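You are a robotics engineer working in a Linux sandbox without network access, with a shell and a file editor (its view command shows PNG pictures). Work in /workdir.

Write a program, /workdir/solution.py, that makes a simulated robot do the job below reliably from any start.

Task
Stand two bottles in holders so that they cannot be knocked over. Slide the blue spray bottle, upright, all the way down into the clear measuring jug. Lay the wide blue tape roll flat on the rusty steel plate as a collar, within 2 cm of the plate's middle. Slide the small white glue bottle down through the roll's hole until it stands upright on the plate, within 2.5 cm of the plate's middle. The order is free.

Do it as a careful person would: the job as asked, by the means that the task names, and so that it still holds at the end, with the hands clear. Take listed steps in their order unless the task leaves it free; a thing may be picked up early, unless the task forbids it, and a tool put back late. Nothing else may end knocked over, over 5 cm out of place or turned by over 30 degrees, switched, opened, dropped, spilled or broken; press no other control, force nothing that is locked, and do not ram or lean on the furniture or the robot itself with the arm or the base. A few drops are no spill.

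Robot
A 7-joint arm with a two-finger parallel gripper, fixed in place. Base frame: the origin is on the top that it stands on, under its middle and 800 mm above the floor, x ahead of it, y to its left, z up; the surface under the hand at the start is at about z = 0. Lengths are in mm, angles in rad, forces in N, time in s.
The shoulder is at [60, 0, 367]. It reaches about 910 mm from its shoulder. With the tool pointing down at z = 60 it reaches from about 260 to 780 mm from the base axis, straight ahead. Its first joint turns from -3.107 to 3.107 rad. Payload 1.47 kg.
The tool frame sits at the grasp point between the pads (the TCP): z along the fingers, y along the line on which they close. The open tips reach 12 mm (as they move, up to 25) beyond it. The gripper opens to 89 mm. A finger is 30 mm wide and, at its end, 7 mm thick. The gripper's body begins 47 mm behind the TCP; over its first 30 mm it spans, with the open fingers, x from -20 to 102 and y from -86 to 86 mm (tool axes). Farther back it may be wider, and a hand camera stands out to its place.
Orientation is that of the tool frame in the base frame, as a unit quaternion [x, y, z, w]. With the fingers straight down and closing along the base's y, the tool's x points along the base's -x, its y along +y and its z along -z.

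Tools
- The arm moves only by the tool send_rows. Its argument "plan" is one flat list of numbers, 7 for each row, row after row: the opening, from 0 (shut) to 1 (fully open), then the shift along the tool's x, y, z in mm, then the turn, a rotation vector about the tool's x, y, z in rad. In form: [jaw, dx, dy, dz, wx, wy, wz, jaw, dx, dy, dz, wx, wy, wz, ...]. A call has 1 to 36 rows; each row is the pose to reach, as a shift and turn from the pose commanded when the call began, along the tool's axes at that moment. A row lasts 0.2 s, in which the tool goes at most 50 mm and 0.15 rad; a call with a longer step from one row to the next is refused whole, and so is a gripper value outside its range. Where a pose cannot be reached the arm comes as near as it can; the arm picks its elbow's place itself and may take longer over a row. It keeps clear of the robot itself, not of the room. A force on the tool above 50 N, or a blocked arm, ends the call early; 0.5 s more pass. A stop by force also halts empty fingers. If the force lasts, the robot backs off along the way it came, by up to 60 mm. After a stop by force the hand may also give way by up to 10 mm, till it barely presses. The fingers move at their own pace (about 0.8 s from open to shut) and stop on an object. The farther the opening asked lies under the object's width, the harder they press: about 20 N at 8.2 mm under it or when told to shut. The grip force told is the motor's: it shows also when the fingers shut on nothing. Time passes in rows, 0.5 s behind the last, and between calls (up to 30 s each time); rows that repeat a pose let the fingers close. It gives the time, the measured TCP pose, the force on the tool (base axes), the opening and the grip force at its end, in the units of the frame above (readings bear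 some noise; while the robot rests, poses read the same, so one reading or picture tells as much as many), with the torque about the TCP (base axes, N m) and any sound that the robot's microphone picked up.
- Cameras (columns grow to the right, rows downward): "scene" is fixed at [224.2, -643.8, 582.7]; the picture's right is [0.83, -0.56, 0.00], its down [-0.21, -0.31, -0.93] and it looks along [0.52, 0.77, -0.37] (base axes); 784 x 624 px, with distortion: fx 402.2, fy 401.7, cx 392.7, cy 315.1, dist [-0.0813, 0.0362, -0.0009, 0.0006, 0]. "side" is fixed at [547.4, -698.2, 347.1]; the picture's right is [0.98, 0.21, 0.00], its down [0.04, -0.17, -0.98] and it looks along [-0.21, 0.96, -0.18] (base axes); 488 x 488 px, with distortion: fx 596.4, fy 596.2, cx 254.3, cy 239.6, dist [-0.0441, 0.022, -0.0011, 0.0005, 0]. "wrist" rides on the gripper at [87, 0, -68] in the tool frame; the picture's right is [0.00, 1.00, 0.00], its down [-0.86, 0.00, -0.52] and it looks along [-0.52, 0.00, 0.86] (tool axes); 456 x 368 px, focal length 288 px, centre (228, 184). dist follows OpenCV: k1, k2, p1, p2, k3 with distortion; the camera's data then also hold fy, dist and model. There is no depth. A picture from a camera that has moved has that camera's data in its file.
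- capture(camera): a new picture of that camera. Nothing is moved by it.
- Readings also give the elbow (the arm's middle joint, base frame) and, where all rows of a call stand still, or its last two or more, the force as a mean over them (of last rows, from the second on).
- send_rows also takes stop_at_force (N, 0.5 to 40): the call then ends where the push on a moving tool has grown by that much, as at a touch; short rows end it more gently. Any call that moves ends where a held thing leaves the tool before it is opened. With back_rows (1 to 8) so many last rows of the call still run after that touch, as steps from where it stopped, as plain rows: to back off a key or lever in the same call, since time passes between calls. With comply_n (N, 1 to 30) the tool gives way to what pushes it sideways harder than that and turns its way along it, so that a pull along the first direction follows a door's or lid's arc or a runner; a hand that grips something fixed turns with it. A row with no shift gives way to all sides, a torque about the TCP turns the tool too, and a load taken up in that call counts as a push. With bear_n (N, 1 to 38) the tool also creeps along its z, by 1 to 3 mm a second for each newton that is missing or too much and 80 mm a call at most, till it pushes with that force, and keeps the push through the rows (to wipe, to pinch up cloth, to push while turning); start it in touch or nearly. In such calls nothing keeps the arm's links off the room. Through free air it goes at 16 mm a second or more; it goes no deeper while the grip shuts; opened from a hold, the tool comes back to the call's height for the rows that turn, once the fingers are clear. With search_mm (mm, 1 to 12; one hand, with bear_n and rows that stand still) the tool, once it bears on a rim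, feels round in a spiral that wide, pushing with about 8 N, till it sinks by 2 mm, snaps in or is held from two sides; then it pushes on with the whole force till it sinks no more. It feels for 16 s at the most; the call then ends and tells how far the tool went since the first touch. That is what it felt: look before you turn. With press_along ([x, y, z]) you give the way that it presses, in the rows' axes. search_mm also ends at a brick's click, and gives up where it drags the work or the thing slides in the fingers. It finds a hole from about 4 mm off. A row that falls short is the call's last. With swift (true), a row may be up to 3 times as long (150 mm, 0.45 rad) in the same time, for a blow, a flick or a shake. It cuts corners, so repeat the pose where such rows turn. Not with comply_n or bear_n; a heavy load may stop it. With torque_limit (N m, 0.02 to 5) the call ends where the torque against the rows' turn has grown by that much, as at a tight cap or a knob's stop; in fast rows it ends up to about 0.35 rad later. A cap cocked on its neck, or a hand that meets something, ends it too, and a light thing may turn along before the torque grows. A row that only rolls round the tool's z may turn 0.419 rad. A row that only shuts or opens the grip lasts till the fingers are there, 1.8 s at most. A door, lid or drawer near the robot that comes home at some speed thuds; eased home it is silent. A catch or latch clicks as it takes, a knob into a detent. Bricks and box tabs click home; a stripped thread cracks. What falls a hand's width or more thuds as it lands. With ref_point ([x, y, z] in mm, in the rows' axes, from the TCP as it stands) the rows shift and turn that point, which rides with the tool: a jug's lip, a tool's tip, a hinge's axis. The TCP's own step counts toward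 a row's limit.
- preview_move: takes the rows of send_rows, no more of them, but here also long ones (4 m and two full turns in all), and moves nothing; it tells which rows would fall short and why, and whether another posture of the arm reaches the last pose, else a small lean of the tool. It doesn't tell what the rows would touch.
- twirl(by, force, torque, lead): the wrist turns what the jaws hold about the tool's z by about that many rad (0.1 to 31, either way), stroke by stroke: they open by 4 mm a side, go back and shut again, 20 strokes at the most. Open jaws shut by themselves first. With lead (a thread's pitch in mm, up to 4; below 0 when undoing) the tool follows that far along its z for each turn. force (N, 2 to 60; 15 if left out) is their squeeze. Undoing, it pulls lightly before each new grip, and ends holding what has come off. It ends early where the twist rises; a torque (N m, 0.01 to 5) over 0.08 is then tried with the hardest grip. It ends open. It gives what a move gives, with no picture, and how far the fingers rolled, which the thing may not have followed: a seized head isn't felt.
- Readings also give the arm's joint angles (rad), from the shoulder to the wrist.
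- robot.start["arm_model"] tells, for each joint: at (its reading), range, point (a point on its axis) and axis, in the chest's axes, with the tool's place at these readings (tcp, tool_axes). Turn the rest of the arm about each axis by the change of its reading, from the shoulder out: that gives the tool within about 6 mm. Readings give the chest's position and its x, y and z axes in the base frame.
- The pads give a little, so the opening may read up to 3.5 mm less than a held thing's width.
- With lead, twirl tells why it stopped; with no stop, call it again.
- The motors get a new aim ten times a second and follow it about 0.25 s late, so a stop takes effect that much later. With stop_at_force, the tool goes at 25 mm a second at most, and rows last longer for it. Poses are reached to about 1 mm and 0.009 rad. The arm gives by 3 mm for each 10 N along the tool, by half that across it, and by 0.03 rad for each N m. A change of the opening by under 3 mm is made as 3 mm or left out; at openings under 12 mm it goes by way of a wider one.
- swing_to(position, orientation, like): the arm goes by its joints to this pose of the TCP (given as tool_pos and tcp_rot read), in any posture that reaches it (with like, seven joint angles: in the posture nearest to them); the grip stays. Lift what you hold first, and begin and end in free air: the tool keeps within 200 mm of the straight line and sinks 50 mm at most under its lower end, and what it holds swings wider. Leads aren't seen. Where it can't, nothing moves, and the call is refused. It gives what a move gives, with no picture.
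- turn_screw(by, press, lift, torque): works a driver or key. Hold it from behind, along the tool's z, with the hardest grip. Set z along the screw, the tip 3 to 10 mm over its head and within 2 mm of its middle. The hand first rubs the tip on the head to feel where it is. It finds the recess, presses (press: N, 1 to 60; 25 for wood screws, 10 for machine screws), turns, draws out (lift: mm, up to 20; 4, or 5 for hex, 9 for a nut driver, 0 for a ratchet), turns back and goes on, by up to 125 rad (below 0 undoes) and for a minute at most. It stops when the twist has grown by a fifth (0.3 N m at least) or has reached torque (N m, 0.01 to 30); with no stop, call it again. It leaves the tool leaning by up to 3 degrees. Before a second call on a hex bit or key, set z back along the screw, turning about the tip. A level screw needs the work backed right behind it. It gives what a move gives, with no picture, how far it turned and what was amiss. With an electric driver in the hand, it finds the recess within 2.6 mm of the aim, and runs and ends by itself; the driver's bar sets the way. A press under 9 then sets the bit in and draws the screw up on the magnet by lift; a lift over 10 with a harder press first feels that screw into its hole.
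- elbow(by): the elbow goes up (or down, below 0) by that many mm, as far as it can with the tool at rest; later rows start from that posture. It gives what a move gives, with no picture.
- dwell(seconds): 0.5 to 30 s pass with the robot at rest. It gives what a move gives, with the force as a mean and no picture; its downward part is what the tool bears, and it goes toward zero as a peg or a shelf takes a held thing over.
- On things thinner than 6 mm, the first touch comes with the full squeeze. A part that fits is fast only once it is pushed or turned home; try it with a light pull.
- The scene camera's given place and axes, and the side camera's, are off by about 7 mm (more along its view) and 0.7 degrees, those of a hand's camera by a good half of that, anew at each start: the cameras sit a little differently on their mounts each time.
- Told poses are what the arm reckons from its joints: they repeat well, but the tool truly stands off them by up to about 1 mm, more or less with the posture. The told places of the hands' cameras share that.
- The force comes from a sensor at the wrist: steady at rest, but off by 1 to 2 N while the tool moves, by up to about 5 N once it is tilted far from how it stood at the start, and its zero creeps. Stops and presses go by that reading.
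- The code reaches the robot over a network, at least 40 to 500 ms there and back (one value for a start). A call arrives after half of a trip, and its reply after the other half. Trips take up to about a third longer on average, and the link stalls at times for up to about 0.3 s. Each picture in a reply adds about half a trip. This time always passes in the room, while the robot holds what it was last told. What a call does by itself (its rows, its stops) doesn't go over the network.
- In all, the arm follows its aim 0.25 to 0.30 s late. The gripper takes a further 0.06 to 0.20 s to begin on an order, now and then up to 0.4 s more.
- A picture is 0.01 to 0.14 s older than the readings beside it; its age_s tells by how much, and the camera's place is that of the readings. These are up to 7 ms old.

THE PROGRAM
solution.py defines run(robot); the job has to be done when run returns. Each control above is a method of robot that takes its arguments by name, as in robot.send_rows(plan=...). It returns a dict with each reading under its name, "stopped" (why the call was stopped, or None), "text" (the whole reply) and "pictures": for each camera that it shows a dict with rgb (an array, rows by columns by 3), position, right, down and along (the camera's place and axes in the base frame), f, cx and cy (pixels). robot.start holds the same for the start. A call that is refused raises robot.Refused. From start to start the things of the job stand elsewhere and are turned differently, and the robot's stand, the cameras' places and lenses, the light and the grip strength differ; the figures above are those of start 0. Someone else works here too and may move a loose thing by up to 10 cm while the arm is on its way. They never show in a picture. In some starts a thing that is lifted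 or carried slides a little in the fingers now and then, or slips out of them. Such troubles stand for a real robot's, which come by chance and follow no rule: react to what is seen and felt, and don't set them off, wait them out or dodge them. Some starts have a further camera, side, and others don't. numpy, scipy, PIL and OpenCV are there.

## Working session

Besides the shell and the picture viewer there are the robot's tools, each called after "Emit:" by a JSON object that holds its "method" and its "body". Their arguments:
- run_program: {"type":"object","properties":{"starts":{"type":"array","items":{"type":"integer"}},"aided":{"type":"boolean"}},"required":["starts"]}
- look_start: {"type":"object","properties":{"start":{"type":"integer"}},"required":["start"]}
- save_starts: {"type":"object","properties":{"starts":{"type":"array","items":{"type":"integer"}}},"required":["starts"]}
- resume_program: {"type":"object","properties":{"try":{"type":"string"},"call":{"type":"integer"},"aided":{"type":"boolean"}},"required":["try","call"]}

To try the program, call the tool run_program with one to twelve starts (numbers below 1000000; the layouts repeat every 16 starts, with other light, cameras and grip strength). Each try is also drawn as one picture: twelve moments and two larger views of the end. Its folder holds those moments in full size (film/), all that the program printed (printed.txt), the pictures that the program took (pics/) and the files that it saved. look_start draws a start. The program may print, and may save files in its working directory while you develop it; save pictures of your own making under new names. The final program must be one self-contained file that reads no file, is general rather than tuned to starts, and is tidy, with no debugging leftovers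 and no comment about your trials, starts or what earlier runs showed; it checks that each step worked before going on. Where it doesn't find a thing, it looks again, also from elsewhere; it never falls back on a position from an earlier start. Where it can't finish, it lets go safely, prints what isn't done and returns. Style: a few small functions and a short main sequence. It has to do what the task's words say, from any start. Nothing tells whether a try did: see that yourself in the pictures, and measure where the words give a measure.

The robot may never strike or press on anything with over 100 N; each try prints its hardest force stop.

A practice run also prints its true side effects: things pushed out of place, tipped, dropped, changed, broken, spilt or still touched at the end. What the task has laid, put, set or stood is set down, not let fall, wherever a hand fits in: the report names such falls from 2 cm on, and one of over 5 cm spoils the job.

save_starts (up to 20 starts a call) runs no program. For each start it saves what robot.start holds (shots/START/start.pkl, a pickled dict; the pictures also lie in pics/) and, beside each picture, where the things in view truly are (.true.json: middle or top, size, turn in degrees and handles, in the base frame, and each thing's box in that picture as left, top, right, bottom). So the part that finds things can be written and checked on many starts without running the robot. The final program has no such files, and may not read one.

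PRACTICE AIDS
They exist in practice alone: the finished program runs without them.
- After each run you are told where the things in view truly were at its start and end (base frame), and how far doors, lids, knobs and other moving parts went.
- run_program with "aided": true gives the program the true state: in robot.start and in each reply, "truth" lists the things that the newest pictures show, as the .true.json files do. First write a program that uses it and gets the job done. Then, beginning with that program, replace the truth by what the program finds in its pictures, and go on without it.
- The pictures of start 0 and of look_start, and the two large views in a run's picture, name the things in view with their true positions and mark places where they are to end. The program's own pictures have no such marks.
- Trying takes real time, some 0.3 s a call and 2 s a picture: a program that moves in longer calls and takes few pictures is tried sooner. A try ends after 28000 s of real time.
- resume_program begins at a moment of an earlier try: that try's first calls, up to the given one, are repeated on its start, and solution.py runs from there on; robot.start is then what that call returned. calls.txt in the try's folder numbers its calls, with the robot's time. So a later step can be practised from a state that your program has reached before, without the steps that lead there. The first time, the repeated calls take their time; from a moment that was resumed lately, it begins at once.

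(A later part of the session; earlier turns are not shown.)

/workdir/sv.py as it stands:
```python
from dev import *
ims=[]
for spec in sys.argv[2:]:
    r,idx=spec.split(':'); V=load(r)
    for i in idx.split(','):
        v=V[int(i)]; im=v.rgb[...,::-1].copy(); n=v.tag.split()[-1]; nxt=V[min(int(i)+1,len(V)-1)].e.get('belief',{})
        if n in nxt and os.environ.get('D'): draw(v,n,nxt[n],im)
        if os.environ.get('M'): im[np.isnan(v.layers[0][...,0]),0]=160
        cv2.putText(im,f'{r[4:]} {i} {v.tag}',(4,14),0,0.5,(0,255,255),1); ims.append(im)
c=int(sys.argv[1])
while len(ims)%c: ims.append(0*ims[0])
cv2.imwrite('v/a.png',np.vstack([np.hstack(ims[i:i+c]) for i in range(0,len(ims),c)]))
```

```bash
cd /workdir && wc -l p1.py p2.py p3.py dbg.py dev.py sv.py mine.py train.py && cat p1.py
```

```text
  245 p1.py
  301 p2.py
  207 p3.py
   62 dbg.py
   34 dev.py
   12 sv.py
   30 mine.py
   20 train.py
  911 total
"""Stands the spray bottle in the jug, lays the tape roll on the steel plate and stands the glue bottle in the roll.

All things are found by fitting their outlines in pictures of the hand camera.
A pose of the tool is (x, y, z, yaw, lean): the jaws close level, and the fingers lean toward yaw.
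A stance of a thing is (x, y, z, yaw, pitch, roll) of the middle of its foot.
"""
from collections import namedtuple

import cv2
import numpy as np
from scipy.optimize import least_squares
from scipy.spatial.transform import Rotation as Rot


class Trouble(Exception):
    """A step did not work out."""


# ---------------------------------------------------------------- geometry

def combinations(*choices):
    return np.stack(np.meshgrid(*choices, indexing="ij"), -1).reshape(-1, len(choices)).astype(float)


def rings(*levels):
    """Points on level circles, each given as (radius, z)."""
    angle = np.linspace(0, 2 * np.pi, 32, endpoint=False)
    return np.vstack([np.c_[r * np.cos(angle), r * np.sin(angle), np.full(32, z)] for r, z in levels])


def wrap(angle):
    return (angle + np.pi) % (2 * np.pi) - np.pi


def bearing(point):
    """Direction of a point as seen from the arm's first joint."""
    return np.arctan2(point[..., 1], point[..., 0] - SHOULDER_X)


def apart(a, b):
    return np.hypot(a[..., 0] - b[..., 0], a[..., 1] - b[..., 1])


def raised(poses, by):
    return poses + [0, 0, by, 0, 0]


def round_base(reach, angle, z, yaw, lean):
    """Poses from distance and direction about the first joint, with yaw counted from that direction."""
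    return np.c_[SHOULDER_X + reach * np.cos(angle), reach * np.sin(angle), z, angle + yaw, lean]


def tool_axes(poses):
    yaw, lean = poses[..., 3], poses[..., 4]
    return Rot.from_euler("ZYX", np.stack([yaw, -lean, np.full_like(yaw, np.pi)], -1)).as_matrix()


def thing_axes(stances):
    return Rot.from_euler("ZYX", stances[..., 3:]).as_matrix()


def placed(points, stances):
    return points @ np.swapaxes(thing_axes(stances), -1, -2) + stances[..., None, :3]


def tilt(stance):
    return np.arccos(thing_axes(stance)[2, 2].clip(-1, 1))


def gaps(points, cones):
    """Distance of each point from the nearest upright cone (x, y, radius at the foot, at the top, height)."""
    x, y, foot, top, height = np.array(cones, np.float32).T
    points = np.float32(points)[..., None]
    out = np.hypot(points[..., 0, :] - x, points[..., 1, :] - y) - foot
    out -= (top - foot) * np.clip(points[..., 2, :] / height, 0, 1)
    over = points[..., 2, :] - height
    return (np.hypot(np.maximum(out, 0), np.maximum(over, 0)) + np.minimum(np.maximum(out, over), 0)).min(-1)


# ---------------------------------------------------------------- the robot

SHOULDER_X, FULL_OPENING = 60.0, 89.0
CAMERA_PLACE, CAMERA_AXIS = np.array([87.0, 0, -66]), np.array([-0.52, 0, 0.854])
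# Balls (x, y, z, radius) that cover the hand without its fingers, in tool axes.
HAND = np.array([(0, y, z, r) for y in (-25, 25) for z, r in ((-78, 34), (-125, 38))]
                + [(0, -70, -68, 18), (0, 70, -68, 18), (0, 0, -175, 44), (0, 0, -235, 46),
                   (-42, 0, -103, 26), (92, 0, -82, 26), (58, 0, -112, 14)], float)
# Cones that cover the robot's column, and its stand.
COLUMN = [(60, 0, 70, 70, 400)]
STAND = [(-95, 172, 32, 32, 1500), (40, 180, 48, 48, 100)] + [(105, y, 45, 45, 100) for y in range(-80, 190, 53)]


class Arm:
    """Kinematics, judged poses and guarded moves."""

    def __init__(self, robot):
        self.robot, self.reply = robot, robot.start
        model = robot.start["arm_model"]
        chest, origin = np.array(robot.start["chest axes"]), np.array(robot.start["chest position"])
        self.zero, (self.low, self.high) = np.array(model["at"]), np.array(model["range"]).T
        self.points, self.axes = model["point"] @ chest + origin, model["axis"] @ chest
        self.tcp, self.tool = model["tcp"] @ chest + origin, (model["tool_axes"] @ chest).T
        self.opening = FULL_OPENING
        self.load = np.zeros((0, 3))  # points of the held thing, in tool axes

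    @property
    def pose(self):
        axes = Rot.from_quat(self.reply["tcp_rot"]).as_matrix()
        return np.array([*self.reply["tool_pos"], np.arctan2(axes[0, 1], -axes[1, 1]),
                         np.arctan2(axes[2, 0], -axes[2, 2])])

    def in_room(self, points):
        return Rot.from_quat(self.reply["tcp_rot"]).apply(points) + self.reply["tool_pos"]

    def in_tool(self, points):
        return Rot.from_quat(self.reply["tcp_rot"]).inv().apply(points - self.reply["tool_pos"])

    def forward(self, joints):
        turn, shift, points, axes = np.tile(np.eye(3), (len(joints), 1, 1)), 0, [], []
        for i in range(7):
            points.append(turn @ self.points[i] + shift)
            axes.append(turn @ self.axes[i])
            turn = turn @ Rot.from_rotvec(np.outer(joints[:, i] - self.zero[i], self.axes[i])).as_matrix()
            shift = points[-1] - turn @ self.points[i]
        return turn @ self.tcp + shift, turn @ self.tool, np.stack(points, 1), np.stack(axes, 1)

    def inverse(self, poses):
        """Elbow-up joint angles for the poses, and by how much each pose is missed."""
        goal, rest = tool_axes(poses), np.tile([0, 0.2, 0, 1.9, 0, 1.1, 0], (len(poses), 1))
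        rest[:, 0] = bearing(poses)
        rest[:, 6] = wrap(rest[:, 0] - poses[:, 3])
        joints, low, high = rest.copy(), self.low + 0.06, self.high - 0.06
        for pull in np.r_[np.full(20, 0.3), np.zeros(14)]:
            tcp, tool, points, axes = self.forward(joints)
            turn = Rot.from_matrix(goal @ tool.transpose(0, 2, 1)).as_rotvec()
            miss = np.hstack([(poses[:, :3] - tcp) / 300, turn])[..., None]
            rates = np.concatenate([np.cross(axes, tcp[:, None] - points) / 300, axes], 2)
            rates[:, 6] *= np.abs(joints[:, 6:]) < high[6] - 1e-6
            jacobian = rates.transpose(0, 2, 1)
            drift = (pull * (rest - joints) * [0, 0, 1, 0, 0.3, 0, 0])[..., None]
            damped = jacobian @ rates + (0.03 * pull + 3e-4) * np.eye(6)
            step = (drift + rates @ np.linalg.solve(damped, miss - jacobian @ drift))[..., 0]
            joints = np.clip(joints + step / np.maximum(1, np.abs(step).max(1, keepdims=True) / 0.3), low, high)
        return joints, 300 * np.linalg.norm(miss, axis=(1, 2))

    def tightness(self, joints, cones, opening):
        """Grows steeply as the forearm, the hand or its load come near the cones or the bench."""
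        tcp, tool, points, _ = self.forward(joints)
        fingers = [(0, side * (opening / 2 + 6), z, 17) for side in (-1, 1) for z in (5, -25)]
        balls = np.vstack([HAND, fingers, np.pad(self.load[::4], ((0, 0), (0, 1)))])
        hand = tcp[:, None] + balls[:, :3] @ tool.transpose(0, 2, 1)
        along = np.linspace(0.4, 1, 5)[:, None]
        forearm = points[:, 3:4] * (1 - along) + points[:, 5:6] * along
        least = np.hstack([gaps(hand, cones + STAND + COLUMN) - balls[:, 3], gaps(forearm, cones + STAND) - 62,
                           gaps(forearm, COLUMN) - 32, hand[:, :len(HAND), 2] - HAND[:, 3] + 15, forearm[..., 2] - 62])
        return (np.maximum(0, 45 - least.min(1)) / 25) ** 3

    def cost(self, poses, cones, opening):
        """How awkward each pose is: 100 or more where it is out of reach."""
        joints, miss = self.inverse(poses)
        near_limit = np.maximum(0, 0.35 - np.minimum(joints - self.low, self.high - joints)).sum(1)
        stretched = np.maximum(0, 1.1 - joints[:, 3])
        straight_wrist = np.maximum(0, 0.5 - joints[:, 5])
        twisted = np.abs(joints) @ [0, 0, 0.5, 0, 0.2, 0, 0.1]
        return (np.where(miss > 0.7, 100 + miss, 0) + self.tightness(joints, cones, opening)
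                + 4 * near_limit + 3 * stretched ** 2 + straight_wrist + twisted)

    def easiest(self, poses, rise, cones, opening):
        """(cost, pose) of the pose that is easiest to come down to from that much higher."""
        cost = self.cost(np.vstack([poses, raised(poses, rise)]), cones, opening).reshape(2, -1).max(0)
        return cost.min(), poses[cost.argmin()]

    def route(self, goal, cones):
        """Poses and joint angles along three legs: up, round the base and down, as high and wide as need be."""
        ends = np.array([self.pose, goal])
        first, last = np.c_[np.hypot(ends[:, 0] - SHOULDER_X, ends[:, 1]), bearing(ends), ends[:, 2],
                            wrap(ends[:, 3] - bearing(ends)), ends[:, 4]]
        rises, best = (0, 40, 90, 170, 300), (np.inf,)
        for bulge in (0, -60, 60, -130, -220):
            detours, ways = combinations(rises, rises), []
            for early, late in detours:
                across = np.linspace(raised(first, early), raised(last, late), 15)
                across[:, 0] += bulge * np.sin(np.linspace(0, np.pi, 15))
                ways.append(np.vstack([raised(first, early / 2), across, raised(last, late / 2), last]))
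            poses = round_base(*np.vstack(ways).T)
            joints, miss = self.inverse(poses)
            cost = self.tightness(joints, cones, max(self.opening, self.reply["grip_width"])) + np.minimum(miss, 30) / 3
            cost = cost.reshape(len(ways), -1).sum(1) + detours.sum(1) / (40 if len(self.load) else 150) + abs(bulge) / 100
            if cost.min() < best[0]:
                best = cost.min(), np.split(poses, len(ways))[cost.argmin()], np.split(joints, len(ways))[cost.argmin()]
            if best[0] < 2:
                break
        return best[1:]

    def rows(self, poses, **guards):
        """Goes through the poses; tells why it stopped early, if it did."""
        for part in np.array_split(poses, (len(poses) + 35) // 36):
            turns = (Rot.from_quat(self.reply["tcp_rot"]).inv() * Rot.from_matrix(tool_axes(part))).as_rotvec()
            plan = np.c_[np.full(len(part), self.opening / FULL_OPENING), self.in_tool(part[:, :3]), turns]
            self.reply = self.robot.send_rows(plan=plan.ravel().tolist(), **guards)
            self.check_load()
            if self.reply["stopped"]:
                break
        return self.reply["stopped"]

    def line(self, goal, step=22.0, **guards):
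        way = np.r_[goal[:3] - self.pose[:3], wrap(goal[3:] - self.pose[3:])]
        count = int(max(np.linalg.norm(way[:3]) / step, np.linalg.norm(way[3:]) / 0.1)) + 1
        return self.rows(self.pose + np.outer(np.arange(1, count + 1) / count, way), **guards)

    def swing(self, pose, joints):
        """Goes by the joints, which settles the elbow's place; straight, where that is refused."""
        try:
            self.reply = self.robot.swing_to(position=pose[:3].tolist(), like=joints.tolist(),
                                             orientation=Rot.from_matrix(tool_axes(pose)).as_quat().tolist())
        except self.robot.Refused:
            return self.line(pose)
        self.check_load()
        return self.reply["stopped"]

    def travel(self, goal, cones):
        """Moves through free air from station to station: in swings, or evenly when something is held."""
        poses, path = self.route(goal, cones)
        for i, (pose, joints) in enumerate(zip(poses, path)):
            if i + 1 < len(poses):
                here, ahead = pose[:3] - self.pose[:3], poses[i + 1, :3] - self.pose[:3]
                length, turn = np.linalg.norm(ahead), np.abs(path[i + 1] - self.reply["joint angles"]).max()
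                if np.linalg.norm(np.cross(here, ahead)) < 8 * (length + 1) and length < 200 and turn < 0.8:
                    continue
            stopped = self.line(pose) if len(self.load) else self.swing(pose, joints)
            if not stopped and np.abs(joints - self.reply["joint angles"]).max() > 0.4:
                stopped = self.swing(pose, joints)
            if stopped:
                raise Trouble(stopped)
        if np.linalg.norm(self.pose[:3] - goal[:3]) > 8:
            raise Trouble("the arm fell short")

    def set_opening(self, opening):
        self.opening = opening
        self.reply = self.robot.send_rows(plan=[opening / FULL_OPENING, 0, 0, 0, 0, 0, 0] * 3)

    def check_load(self):
        if len(self.load) and self.reply["grip_width"] < 8:
            self.load = self.load[:0]
            raise Trouble("it slipped out of the fingers")
```

```bash
cd /workdir && cat p2.py
```

```text
# ---------------------------------------------------------------- the things

# A thing shows as convex parts. Each has its points, the softness of its outline (mm), and weights for what is seen
# across that outline: a step in brightness, blueness, redness and grain, a thin line in these four, sheer contrast.
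HEAD = np.array([(x, y, z) for y in (-12, 12) for x, z in ((-40, 202), (-44, 223), (21, 222), (35, 210), (39, 185))])
PARTS = {
    "spray": [(rings((41, 0), (41, 83), (22, 130)) * [1, 0.65, 1], 0, [0, 2.5, 0, 0, 0, 0, 0, 0, 0]),
              (HEAD, 0, [1.5, 0.5, 0, 0, 0, 0, 0, 1, 0]),
              (combinations([-57, -45], [-7.5, 7.5], [212, 221]), 0, [0, 2.5, 0, 0, 0, 0, 0, 0, 0])],
    "jug": [(rings((51, 0), (60, 145)), 0, [-6.5, 6.5, -5.5, -0.7, 1, 3.5, -2.5, 0, -2]),
            (rings((49, 4)), 0, [0.5, 6.5, 0, 0.7, 0, 7, -13, 0.2, -1]),
            (rings((58.5, 145)), 0, [-1.8, 0, 0, -1, -1.3, 13, -12, 1.6, -0.5])],
    "tape": [(rings((56, 0), (56, 25)), 0, [0, 2.5, 0, 0, 0, 0, 0, 0, 0]),
             (rings((41.5, 25)), 0, [0, -2.5, 0, 0, 0, 0, 0, 0, 0])],
    "plate": [(combinations([-85, 85], [-55, 55], [0, 12]), 0, [-4, 6, -5, -0.2, -2, 5, 0, 0.3, -1]),
              (rings((50, 12)) * [1, 0.64, 1], 12, [-0.5, -5, 4, 0.7, -0.7, -4, 1.5, 0.7, -7])],
    "glue": [(rings((18, 1), (18, 87), (13.5, 120)), 0, [2.8, 2.4, 0, -0.2, 0.5, 0, 0, 1, -1.5])],
    "pail": [(rings((128, 0), (148, 361)), 6, [0, 0, 2, 0, 0, 0, 0, 0, 0])],
}
# The room that each takes: radius at the foot, at the top, height.
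BULK = {"spray": (50, 58, 225), "jug": (85, 95, 145), "tape": (56, 56, 25), "plate": (85, 85, 12),
        "glue": (18, 18, 124), "pail": (130, 185, 460)}
# The ways (z, yaw, pitch, roll) in which each can stand, and lie after a fall.
YAWS = np.radians(np.arange(0, 360, 15))
STANDING = {name: combinations([0], {"spray": YAWS[::2], "plate": YAWS[:12]}.get(name, [0]), [0], [0]) for name in PARTS}
FALLEN = {"spray": combinations([26], YAWS, [0], [-np.pi / 2, np.pi / 2]),
          "glue": np.vstack([combinations([18], YAWS, [np.pi / 2], [0]), combinations([22], YAWS, [0.6], [0])])}


def freedom(name, stance):
    """Which figures of a stance are open to fitting, and at what scale."""
    if name == "tape":
        return np.array([1, 1, 1, 0, 0.015, 0.015])
    if name in FALLEN and tilt(stance) > 0.3:
        return np.array([1, 1, 0.7, 0.012, 0.012 * (name == "glue"), 0])
    return np.array([1, 1, 0.7 * (name in FALLEN), 0.02 * (len(STANDING[name]) > 1), 0, 0])


def body(name, stance):
    return placed(np.vstack([part[0] for part in PARTS[name]]), stance)


# ---------------------------------------------------------------- seeing

class View:
    """One picture of the hand camera, less what the fingers and their load hide."""

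    def __init__(self, picture, arm, mount):
        self.focal, self.middle = picture["f"], np.float32([picture["cx"], picture["cy"]]) - 0.5
        self.told_place = np.array(picture["position"], float)
        self.told_axes = Rot.from_matrix(np.array([picture[k] for k in ("right", "down", "along")]).T).as_matrix()
        self.correct(mount)
        self.grey = cv2.cvtColor(picture["rgb"], cv2.COLOR_RGB2GRAY)
        red, green, blue = np.log(picture["rgb"].astype(np.float32) + 12).transpose(2, 0, 1)
        bright = (red + green + blue) / 3
        grain = np.log(0.004 + cv2.GaussianBlur(np.abs(bright - cv2.GaussianBlur(bright, (0, 0), 1.5)), (0, 0), 1.5))
        cues = np.dstack([bright, blue - (red + green) / 2, red - green, grain])
        self.layers = [cv2.GaussianBlur(cues, (0, 0), 0.6 * 2 ** level) for level in range(4)]
        width = arm.reply["grip_width"]
        tip = 26 - 12 * (width / FULL_OPENING) ** 2
        finger = np.array([(x, width / 2 + y, z) for x in (-17, 17) for y, z in ((-3, tip), (9, tip), (-3, -45), (32, -45))])
        self.hide(arm.in_room(finger))
        self.hide(arm.in_room(finger * [1, -1, 1]))
        if len(arm.load):
            self.hide(np.vstack([arm.in_room(arm.load), arm.in_room(arm.load) - [0, 0, 20]]))

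    def correct(self, mount):
        """Allows for how the camera sits on its mount: a shift (mm) and a turn (mrad) in its own axes."""
        self.place = self.told_place + self.told_axes @ mount[:3]
        self.axes = self.told_axes @ Rot.from_rotvec(mount[3:] / 1000).as_matrix()

    def project(self, points):
        local = np.float32(points - self.place) @ np.float32(self.axes)
        return local[..., :2] * self.focal / np.maximum(local[..., 2:], 1) + self.middle

    def shows(self, point, margin):
        reach = margin * self.focal / np.linalg.norm(point - self.place)
        return (np.abs(self.project(point) - self.middle) < self.middle + reach).all()

    def hide(self, points):
        hull = cv2.convexHull(self.project(points).astype(np.int32))
        for layer in self.layers:
            cv2.fillConvexPoly(layer, hull, [np.nan] * 4)

    def outline(self, points, count):
        """Weights that mix the points into evenly spread ones on their outline, and the outward direction at each."""
        pixels = self.project(points)
        corners = cv2.convexHull(pixels, returnPoints=False)[:, 0]
        corners = np.append(corners, corners[0])
        sides = pixels[corners[1:]] - pixels[corners[:-1]]
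        lengths = np.hypot(*sides.T) + 1e-6
        ends = np.cumsum(lengths)
        at = (np.arange(count) + 0.5) / count * ends[-1]
        side = np.searchsorted(ends, at)
        left, mix = (ends[side] - at) / lengths[side], np.zeros((count, len(points)), np.float32)
        mix[np.arange(count), corners[side]], mix[np.arange(count), corners[side + 1]] = left, 1 - left
        return mix, sides[side, ::-1] / lengths[side, None] * np.float32([1, -1])

    def contrasts(self, copies, blur, count):
        """What shows across the outline of a part, for copies of it that lie close together; NaN where unseen."""
        middle = copies.mean(0)
        mix, outward = self.outline(middle, count)
        pixels = self.project(mix @ copies)
        gap = float(min(max(blur * self.focal / np.linalg.norm(middle.mean(0) - self.place), 1.5), 16))
        layer = self.layers[int(np.log2(gap / 1.3))]
        inner, on, outer = (cv2.remap(layer, pixels + k * gap * outward, None, cv2.INTER_LINEAR,
                                      borderValue=[np.nan] * 4) for k in (-1, 0, 1))
        step = inner - outer
        return np.dstack([step, 2 * on - inner - outer, step ** 2 @ np.float32([1, 1, 1, 0])])


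def match(views, name, stances, blur, count=48):
    """How well the views show the thing at each stance: near 0 for not at all, 1 at best."""
    total, seen = np.zeros((2, len(stances)))
    for points, softness, weights in PARTS[name]:
        copies, size = np.float32(placed(points, stances)), np.ptp(points, axis=0).max()
        for view in views:
            if view.shows(copies[0].mean(0), size / 2 + 100):
                evidence = np.tanh(view.contrasts(copies, max(blur, softness), count) @ np.float32(weights))
                total += np.nansum(evidence, 1)
                seen += np.isfinite(evidence).sum(1)
    return total / (seen + (0.1 + 0.12 * len(views)) * count * len(PARTS[name]))


def refine(views, name, stance):
    """(score, stance) of the best fit nearby, closing in from blurred pictures to sharp ones."""
    random, spread = np.random.default_rng(0), freedom(name, stance)
    for blur in (8, 7, 5, 4, 3, 2, 1.5, 1, 0.7):
        trials = stance + random.normal(size=(40 * np.count_nonzero(spread), 6)) * spread * blur
        stance = trials[np.argsort(-match(views, name, trials, blur))[:8]].mean(0)
    return match(views, name, stance[None], 1)[0], stance


def search(views, name, middles, attitudes, keep):
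    """The likeliest (score, stance) pairs in 96 mm squares about the middles, best first."""
    steps, found = np.arange(-42, 43, 12), []
    square = combinations(steps, steps, [0], [0], [0], [0])
    for middle in middles:
        tries = [square + np.r_[middle, attitude] for attitude in attitudes]
        scores = np.concatenate([match(views, name, stances, 8, 24) for stances in tries])
        found.append((scores.max(), np.vstack(tries)[scores.argmax()]))
    found = [refine(views, name, stance) for _, stance in sorted(found, key=lambda fit: -fit[0])[:keep]]
    return sorted(found, key=lambda fit: -fit[0])


def search_near(views, name, stance, fallen):
    """The best (score, stance) within about 140 mm."""
    middles = stance[:2] + combinations([-96, 0, 96], [-96, 0, 96])
    fits = [refine(views, name, stance)] + search(views, name, middles, STANDING[name], 3)
    if fallen and name in FALLEN:
        fits += search(views, name, stance[:2] + combinations(*[[-144, -48, 48, 144]] * 2), FALLEN[name], 4)
    return max(fits, key=lambda fit: fit[0])


def on_bench(marks, mount):
    """Where rays meet the bench. A mark is a camera's told place, its told axes and a ray in those."""
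    axes = marks[:, 3:12].reshape(-1, 3, 3)
    place = marks[:, :3] + axes @ mount[:3]
    ray = np.einsum("nij,nj->ni", axes, Rot.from_rotvec(mount[3:] / 1000).apply(marks[:, 12:]))
    return place[:, :2] - ray[:, :2] * place[:, 2:] / np.minimum(ray[:, 2:], -0.05)


def calibrate(views):
    """How the camera sits on its mount: so that the bench's grain falls on the same spots in all views."""
    mount, known, pairs = np.zeros(6), [], []
    for view in views:
        spots, looks = cv2.SIFT_create(900, contrastThreshold=0.02).detectAndCompute(view.grey, None)
        if len(spots) < 10:
            continue
        marks = np.array([(*view.told_place, *view.told_axes.ravel(), *(spot.pt - view.middle) / view.focal, 1)
                          for spot in spots])
        for others, other_looks in known:
            matches = cv2.BFMatcher(crossCheck=True).match(looks, other_looks)
            i, j = np.array([(m.queryIdx, m.trainIdx) for m in matches]).T
            near = apart(on_bench(marks[i], mount), on_bench(others[j], mount)) < 25
            if near.sum() > 8:
                pairs += zip(marks[i[near]], others[j[near]])
        known.append((marks, looks))
    first, second = np.reshape(pairs, (-1, 2, 15)).transpose(1, 0, 2).copy()
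    for loss in ("soft_l1", "cauchy") if pairs else ():
        mount = least_squares(lambda m: np.r_[(on_bench(first, m) - on_bench(second, m)).ravel(), m / 5], mount, loss=loss).x
    return mount


# Stations (reach, direction, z, yaw, lean) from which the bench is overlooked; the second round goes wider.
ROUNDS = ([(330, angle, 560, 0, 35) for angle in (75, 45, 15, -15, -45)]
          + [(530, angle, 550, yaw, 36) for angle, yaw in ((-38, 40), (-15, -40), (5, 40), (30, -40), (45, 40), (70, -40))],
          [(320, angle, 600, 0, 32) for angle in (105, 65, 30, 0, -35, -70)]
          + [(500, angle, 590, 0, 46) for angle in (-35, -10, 15, 40, 65)])
SURE = 0.3


class Bench:
    """Where the things are, as last seen."""

    def __init__(self, arm):
        self.arm, self.mount, self.stances, self.set_down = arm, np.zeros(6), {}, set()

    def cones(self, *without):
        cones = []
        for name, stance in self.stances.items():
            foot, top, height = BULK[name]
            x, y, z = placed(np.array([[0, 0, height / 2]]), stance)[0]
            sprawl = height / 2 * np.sin(tilt(stance))
            if name not in without:
                cones.append((x, y, foot + sprawl, top + sprawl, max(body(name, stance)[:, 2].max(), z + height / 2 - sprawl)))
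        return cones

    def capture(self):
        return View(self.arm.robot.capture(camera="wrist")["pictures"]["wrist"], self.arm, self.mount)

    def overlook(self, stations):
        views = []
        for reach, angle, z, yaw, lean in stations:
            self.arm.travel(round_base(reach, np.radians(angle), z, np.radians(yaw), np.radians(lean))[0], self.cones())
            views.append(self.capture())
        return views

    @staticmethod
    def candidates(views, name, attitudes):
        middles = combinations(*[np.arange(-960, 1060, 96)] * 2)
        reach = np.hypot(middles[:, 0] - SHOULDER_X, middles[:, 1])
        return search(views, name, middles[(reach > 100) & (reach < 980) & (np.abs(bearing(middles)) < 2)], attitudes, 8)

    def survey(self):
        """Overlooks the bench, calibrates the camera and notes the likeliest place of each thing."""
        self.arm.line(raised(self.arm.pose, max(0, 540 - self.arm.pose[2])), 30)
        views = self.overlook(ROUNDS[0])
        self.mount = calibrate(views)
        for view in views:
            view.correct(self.mount)
        for name in PARTS:
            score, stance = self.candidates(views, name, STANDING[name])[0]
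            if score > 0.15:
                self.stances[name] = stance

    def look_at(self, name, stance):
        """Two close views from above, from different sides."""
        middle = placed(np.array([[0, 0, BULK[name][2] * 0.6]]), stance)[0]
        yaw, lean, distance = combinations(bearing(middle) + np.radians(np.arange(-90, 91, 15)),
                                           np.radians(np.arange(0, 66, 8)), [310, 370, 450]).T
        poses = np.c_[np.zeros((len(yaw), 3)), yaw, lean]
        sight = tool_axes(poses) @ CAMERA_AXIS
        poses[:, :3] = middle - sight * distance[:, None] - tool_axes(poses) @ CAMERA_PLACE
        sight_lines = middle - sight[:, None] * np.arange(80, 450, 40)[:, None]
        hidden = np.maximum(0, 40 - gaps(sight_lines, self.cones(name) + COLUMN).min(1))
        cost = (self.arm.cost(poses, self.cones(), FULL_OPENING) + 6 * (1 + sight[:, 2]) + distance / 100
                + np.maximum(0, 290 - poses[:, 2]) / 30 + hidden / 40)
        views = []
        for _ in range(2):
            best = cost.argmin()
            if cost[best] < 100:
                self.arm.travel(poses[best], self.cones())
                views.append(self.capture())
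            cost += 20 * (sight @ sight[best] > np.cos(0.35))
        return views

    def guesses(self, name):
        """Places to look for a thing: where it last was, then what a fresh round over the bench turns up."""
        if name in self.stances:
            yield self.stances[name]
        attitudes = np.vstack([STANDING[name], FALLEN.get(name, STANDING[name][:0])])
        tried = []
        for score, stance in self.candidates(self.overlook(ROUNDS[1]), name, attitudes):
            if score > 0.1 and len(tried) < 3 and all(apart(stance, other) > 60 for other in tried):
                tried.append(stance)
                yield stance

    def locate(self, stack):
        """Finds things afresh, the uppermost first; views are shared by things that stand together."""
        views, aim = [], None
        for name in stack:
            for guess in self.guesses(name):
                if not views or apart(guess, aim) > 40:
                    views, aim = self.look_at(name, guess), guess
                    self.hide_found(views, stack[:stack.index(name)], aim)
                score, stance = search_near(views, name, guess, fallen=True)
                if score > SURE:
                    self.stances[name] = stance
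                    self.hide_found(views, [name], aim)
                    break
                views = []
            else:
                raise Trouble(f"the {name} is nowhere to be seen")

    def hide_found(self, views, names, aim):
        for name in names:
            for view in views if apart(self.stances[name], aim) < 150 else ():
                view.hide(body(name, self.stances[name]))

    def has_moved(self, name):
        """Takes a picture from where the hand is, and notes it if that shows the thing elsewhere."""
        views = [self.capture()]
        stance = search_near(views, name, self.stances[name], fallen=False)[1]
        there, here = (match(views, name, s[None], 4)[0] for s in (stance, self.stances[name]))
        moved = there > max(0.35, 2 * here)
        if moved:
            self.stances[name] = stance
        return moved
```

```bash
cd /workdir && cat p3.py dbg.py
```

```text
# ---------------------------------------------------------------- the steps

# Where a standing thing is gripped (height, offsets from its axis), its width there, the opening to come with,
# the leans of the hand that suit it (degrees), and the height from which the fingers pass its top.
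Grip = namedtuple("Grip", "height offsets width opening leans clear")
GRIPS = {"spray": Grip(215, [0], 24, 60, range(-30, 36, 5), 40),
         "tape": Grip(0, [-46.5, 46.5], 20, 46, (0, 10, 20, 25, 30, 35, 40, 45), 35),
         "glue": Grip(88, [0], 36, 76, (0, 10, 20, 25, 30, 35, 40, 45), 62)}
# For a fallen bottle: how far from its foot it is gripped, and how far its axis is from the side that it lies on.
LYING_GRIPS = {"spray": (140, 26), "glue": (78, 18)}
# For each holder: the height of its floor, and that at which a foot passes safely over its rim.
HOLDERS = {"jug": (4, 190), "plate": (12, 75), "tape": (12, 90)}
# Each stack lists a thing, then what it is to stand in or on.
STACKS = (("spray", "jug"), ("tape", "plate"), ("glue", "tape", "plate"))
AROUND = np.radians(np.arange(-170, 181, 10))
HOVER, MOST_SLIDE = 90, 42


def fingertip_room(lean):
    """The least height of the TCP at which shut fingers still clear the bench."""
    return 3 + 24 * np.cos(lean) + 15 * np.abs(np.sin(lean))


def plan_place(bench, stack, foot, lean, spot):
    """(cost, pose) that brings a held thing's foot, given in tool axes, onto a spot."""
    poses = np.c_[np.zeros((len(AROUND), 3)), bearing(spot) + AROUND, np.full(len(AROUND), lean)]
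    poses[:, :3] = spot - tool_axes(poses) @ foot
    floor, over = HOLDERS[stack[1]]
    return bench.arm.easiest(poses, over - floor, bench.cones(*stack, "plate"), GRIPS[stack[0]].opening)


def seat(bench, holder):
    return np.r_[bench.stances[holder][:2], HOLDERS[holder][0]]


def plan_pick(bench, stack):
    """The grip on a standing thing that is easiest both where it is and where it goes."""
    name, stance = stack[0], bench.stances[stack[0]]
    grip, plans = GRIPS[name], []
    yaws = stance[3] + np.array([0, np.pi]) if name == "spray" else bearing(stance) + AROUND
    beneath = [other for other in stack[1:] if apart(stance, bench.stances[other]) < 25]
    for lean, offset in combinations(np.radians(grip.leans), grip.offsets):
        sideways = offset * np.c_[-np.sin(yaws), np.cos(yaws)]
        z = stance[2] + max(grip.height, fingertip_room(lean)) - sideways @ thing_axes(stance)[:2, 2]
        poses = np.c_[stance[:2] + sideways, z, yaws, np.full(len(yaws), lean)]
        cost, pick = bench.arm.easiest(poses, HOVER, bench.cones(name, "plate", *beneath), grip.opening)
        cost += plan_place(bench, stack, (stance[:3] - pick[:3]) @ tool_axes(pick), lean, seat(bench, stack[1]))[0]
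        plans.append((cost + 1.5 * abs(lean) + (lean < 0), pick))
    cost, pick = min(plans, key=lambda plan: plan[0])
    if cost > 100:
        raise Trouble("it is out of reach")
    return pick


def take(bench, name, pick, opening, widths):
    """Comes down in stages, seeing at each that the thing is still there, and grips it."""
    arm = bench.arm
    arm.travel(raised(pick, HOVER), bench.cones())
    arm.set_opening(opening)
    for height in (GRIPS[name].clear, 0):
        if arm.line(raised(pick, height), stop_at_force=8):
            raise Trouble("the hand met something on its way down")
        if bench.has_moved(name):
            raise Trouble("it has been moved")
    arm.set_opening(0)
    if not widths[0] < arm.reply["grip_width"] < widths[1]:
        raise Trouble("the jaws missed it")
    arm.load = arm.in_tool(body(name, bench.stances[name]))
    bench.set_down.discard(name)


def lower(arm, place):
    """Lowers the held thing till it bears; tells whether that was at the right height, allowing for a slide."""
    arm.line(raised(place, 8), stop_at_force=5)
    if arm.pose[2] > place[2] + MOST_SLIDE:
        return False
    return bool(arm.line(raised(place, -16), 1.0, stop_at_force=3))


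def let_go(arm, opening):
    arm.load = arm.load[:0]
    arm.set_opening(opening)
    arm.line(raised(arm.pose, HOVER))
    arm.set_opening(FULL_OPENING)


def held_foot(bench, name, foot):
    """The foot of the held thing in tool axes. The roll, taken by its wall, shifts in the grip and is measured."""
    arm = bench.arm
    if name == "tape":
        load, arm.load = arm.load, arm.load[:0]
        score, stance = refine([bench.capture()], name, np.r_[arm.in_room(foot), 0, 0, 0])
        arm.load = load
        if score > SURE:
            return np.r_[arm.in_tool(np.r_[stance[:2], arm.in_room(foot)[2]])]
    return foot


def deliver(bench, stack, foot):
    """Brings the held thing over its holder and lowers it there; tells whether it stands in or on it."""
    arm, (name, holder) = bench.arm, stack[:2]
    rise = HOLDERS[holder][1] - HOLDERS[holder][0]
    for _ in range(3):
        cost, place = plan_place(bench, stack, foot, arm.pose[4], seat(bench, holder))
        if cost > 100 or not is_stacked(bench, stack[1:]):
            break
        arm.travel(raised(place, rise), bench.cones(name))
        foot = held_foot(bench, name, foot)
        place[:3] = seat(bench, holder) - tool_axes(place) @ foot
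        if bench.has_moved(holder):
            continue
        if lower(arm, place) and not (holder == "tape" and bench.has_moved(holder)):
            return True
        arm.line(raised(place, rise))
    return False


def carry(bench, stack):
    """Moves a standing thing to its holder, or else back to where it stood."""
    arm, (name, holder) = bench.arm, stack[:2]
    grip, stance, pick = GRIPS[name], bench.stances[name], plan_pick(bench, stack)
    take(bench, name, pick, grip.opening, (grip.width - 7, grip.width + 7))
    foot = arm.in_tool(stance[:3])
    above = raised(pick, HOLDERS[holder][1] if apart(stance, bench.stances[holder]) < 150 else 75)
    try:
        arm.line(above, 12)
        if deliver(bench, stack, foot):
            bench.set_down.add(name)
    finally:
        if len(arm.load) and name not in bench.set_down:
            arm.travel(above, bench.cones(name))
            lower(arm, pick)
        turn = arm.pose[3] - pick[3]
        bench.stances[name] = np.r_[arm.in_room(foot)[:2], HOLDERS[holder][0] * (name in bench.set_down), stance[3] + turn, 0, 0]
    let_go(arm, grip.opening)


def raising_arcs(name, stance):
    """Ways to grip a fallen bottle and swing it upright about the edge of its foot."""
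    along, radius = LYING_GRIPS[name]
    axis, angle = thing_axes(stance)[:, 2], tilt(stance)
    heading, turns = np.arctan2(axis[1], axis[0]), np.linspace(0, angle, 25)
    hinge = np.array([np.sin(heading), -np.cos(heading), 0])
    pivot = stance[:3] + radius * np.cross(axis, hinge)
    for side, lean in ((1, -20), (1, -10), (1, 0), (1, 10), (-1, 30), (-1, 38), (-1, 45)):
        tcp = stance[:3] + along * axis
        tcp[2] = max(tcp[2], pivot[2] + fingertip_room(np.radians(lean)))
        yield np.c_[pivot + Rot.from_rotvec(np.outer(turns, hinge)).apply(tcp - pivot),
                    np.full(len(turns), heading + np.pi * (side < 0)), np.radians(lean) + side * turns]


def stand_up(bench, name):
    arm, stance, cones = bench.arm, bench.stances[name], bench.cones(name, "plate")
    cost, arc = min(((arm.cost(np.vstack([raised(arc[0], HOVER), arc[::4]]), cones, 70).max(), arc)
                     for arc in raising_arcs(name, stance)), key=lambda plan: plan[0])
    if cost > 100:
        raise Trouble("it lies out of reach")
    take(bench, name, arc[0], 70, (20, 60))
    foot = arm.in_tool(stance[:3])
    arm.rows(arc + np.outer(np.linspace(0, 4, len(arc)), [0, 0, 1, 0, 0]))
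    arm.line(raised(arm.pose, -25), 1.0, stop_at_force=3)
    bench.stances[name] = np.r_[arm.in_room(foot)[:2], 0, stance[3], 0, 0]
    arm.load = arm.load[:0]
    arm.set_opening(FULL_OPENING)
    arm.line(np.r_[arm.in_room([0, 0, -70]), arm.pose[3:]])
    let_go(arm, FULL_OPENING)


def is_stacked(bench, stack):
    """Whether the first thing was set down and is seen upright in the middle of all beneath it."""
    if len(stack) == 1:
        return True
    stance = bench.stances[stack[0]]
    return (stack[0] in bench.set_down and tilt(stance) < 0.1 and is_stacked(bench, stack[1:])
            and all(apart(stance, bench.stances[other]) < 15 for other in stack[1:]))


def build(bench, stack):
    """Looks, and takes the step that is needed, until the stack is seen to stand."""
    for _ in range(7):
        bench.locate(stack)
        if is_stacked(bench, stack):
            return
        if not is_stacked(bench, stack[1:]):
            build(bench, stack[1:])
            continue
        try:
            if stack[0] in FALLEN and tilt(bench.stances[stack[0]]) > 0.3:
                stand_up(bench, stack[0])
            else:
                carry(bench, stack)
        except Trouble as trouble:
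            print(f"{stack[0]}: {trouble}")
            let_go(bench.arm, GRIPS[stack[0]].opening)
    raise Trouble("too many attempts")


def run(robot):
    bench = Bench(Arm(robot))
    bench.survey()
    for stack in STACKS + STACKS[:1]:
        try:
            build(bench, stack)
        except Trouble as trouble:
            print(f"Not done: {stack[0]} to {stack[1]} ({trouble})")


# ======== development appendix
import pickle, time, traceback
np.set_printoptions(suppress=True, linewidth=200, precision=2)
LOG, TRUE = [], {}
NAMES = {"spray": "spray bottle", "jug": "measuring jug", "tape": "masking tape", "plate": "steel plate", "glue": "glue bottle", "pail": "red pail"}
def dbg(*a):
    with open('dbg.txt', 'a') as f: print(*a, file=f)
def take_truth(r):
    for t in r.get("truth") or []:
        for k, n in NAMES.items():
            if t["name"] == n:
                a = np.radians(t["yaw"]); off = {"spray": 8, "jug": -15}.get(k, 0)
                TRUE[k] = np.array([t["centre"][0] + off * np.cos(a), t["centre"][1] + off * np.sin(a), t["foot_top_z"][0], a, t["tilt"]])
class Proxy:
    def __init__(self, robot): self.r, self.start, self.Refused, self.last = robot, robot.start, robot.Refused, robot.start
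    def __getattr__(self, k):
        def call(**kw):
            try: r = getattr(self.r, k)(**kw)
            except self.Refused as e: dbg('      REFUSED', k, e); raise
            take_truth(r)
            if k == 'capture':
                LOG.append(dict(tag=TAG[-1], pic=r["pictures"]["wrist"], truth=r.get("truth"), load=BENCH[0].arm.load.copy(), belief=dict(BENCH[0].stances), state={k: self.last[k] for k in ("t", "tool_pos", "tcp_rot", "grip_width")}))
            else:
                self.last = r
                dbg(f"      {k} t={r['t']} {r['tool_pos']} q={np.round(r['joint angles'],1)} F={r['ft_force']} w={r['grip_width']}", r['stopped'] or '', r.get('heard') or '')
            return r
        return call
TAG, BENCH = ['survey'], []
def err(name, s):
    return (s[:3] - TRUE[name][:3]).round(1) if name in TRUE else ''
def wrapf(owner, fname, tag=None, show=None):
    f = getattr(owner, fname) if owner else globals()[fname]
    def g(*a, **k):
        if tag: TAG.append(tag(*a))
        t = time.process_time()
        try: r = f(*a, **k)
        finally:
            if tag: TAG.pop()
        if show: dbg(f'{fname} [{len(LOG)-1}] {time.process_time()-t:.1f}s', *show(r, *a))
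        return r
    if owner: setattr(owner, fname, g)
    else: globals()[fname] = g
wrapf(Bench, 'look_at', lambda b, n, s: 'look ' + n)
wrapf(Bench, 'has_moved', lambda b, n: 'check ' + n, lambda r, b, n: (n, r, err(n, b.stances[n])))
wrapf(Bench, 'survey', None, lambda r, b: (b.mount, {n: err(n, s) for n, s in b.stances.items()}))
wrapf(None, 'search_near', None, lambda r, v, n, *a: (n, round(r[0], 2), r[1], 'err', err(n, r[1])))
wrapf(None, 'held_foot', lambda b, n, f: 'held ' + n, lambda r, b, n, f: (n, r - f, 'err', err(n, b.arm.in_room(r))))
wrapf(None, 'plan_pick', None, lambda r, b, s: (s, r))
wrapf(None, 'lower', None, lambda r, a, p: (r, a.pose - p))
wrapf(None, 'stand_up', None, lambda r, b, n: (n, TRUE.get(n)))
wrapf(Arm, 'route', None, lambda r, a, g, c: (g, 'zmax', r[0][:, 2].max().round()))
_init = Bench.__init__
def _i(self, arm): _init(self, arm); BENCH.append(self)
Bench.__init__ = _i
_run, _print = run, print
def run(robot):
    take_truth(robot.start)
    try: _run(Proxy(robot))
    except Exception: _print(traceback.format_exc()[-900:])
    finally: pickle.dump(LOG, open("log.pkl", "wb"))
```

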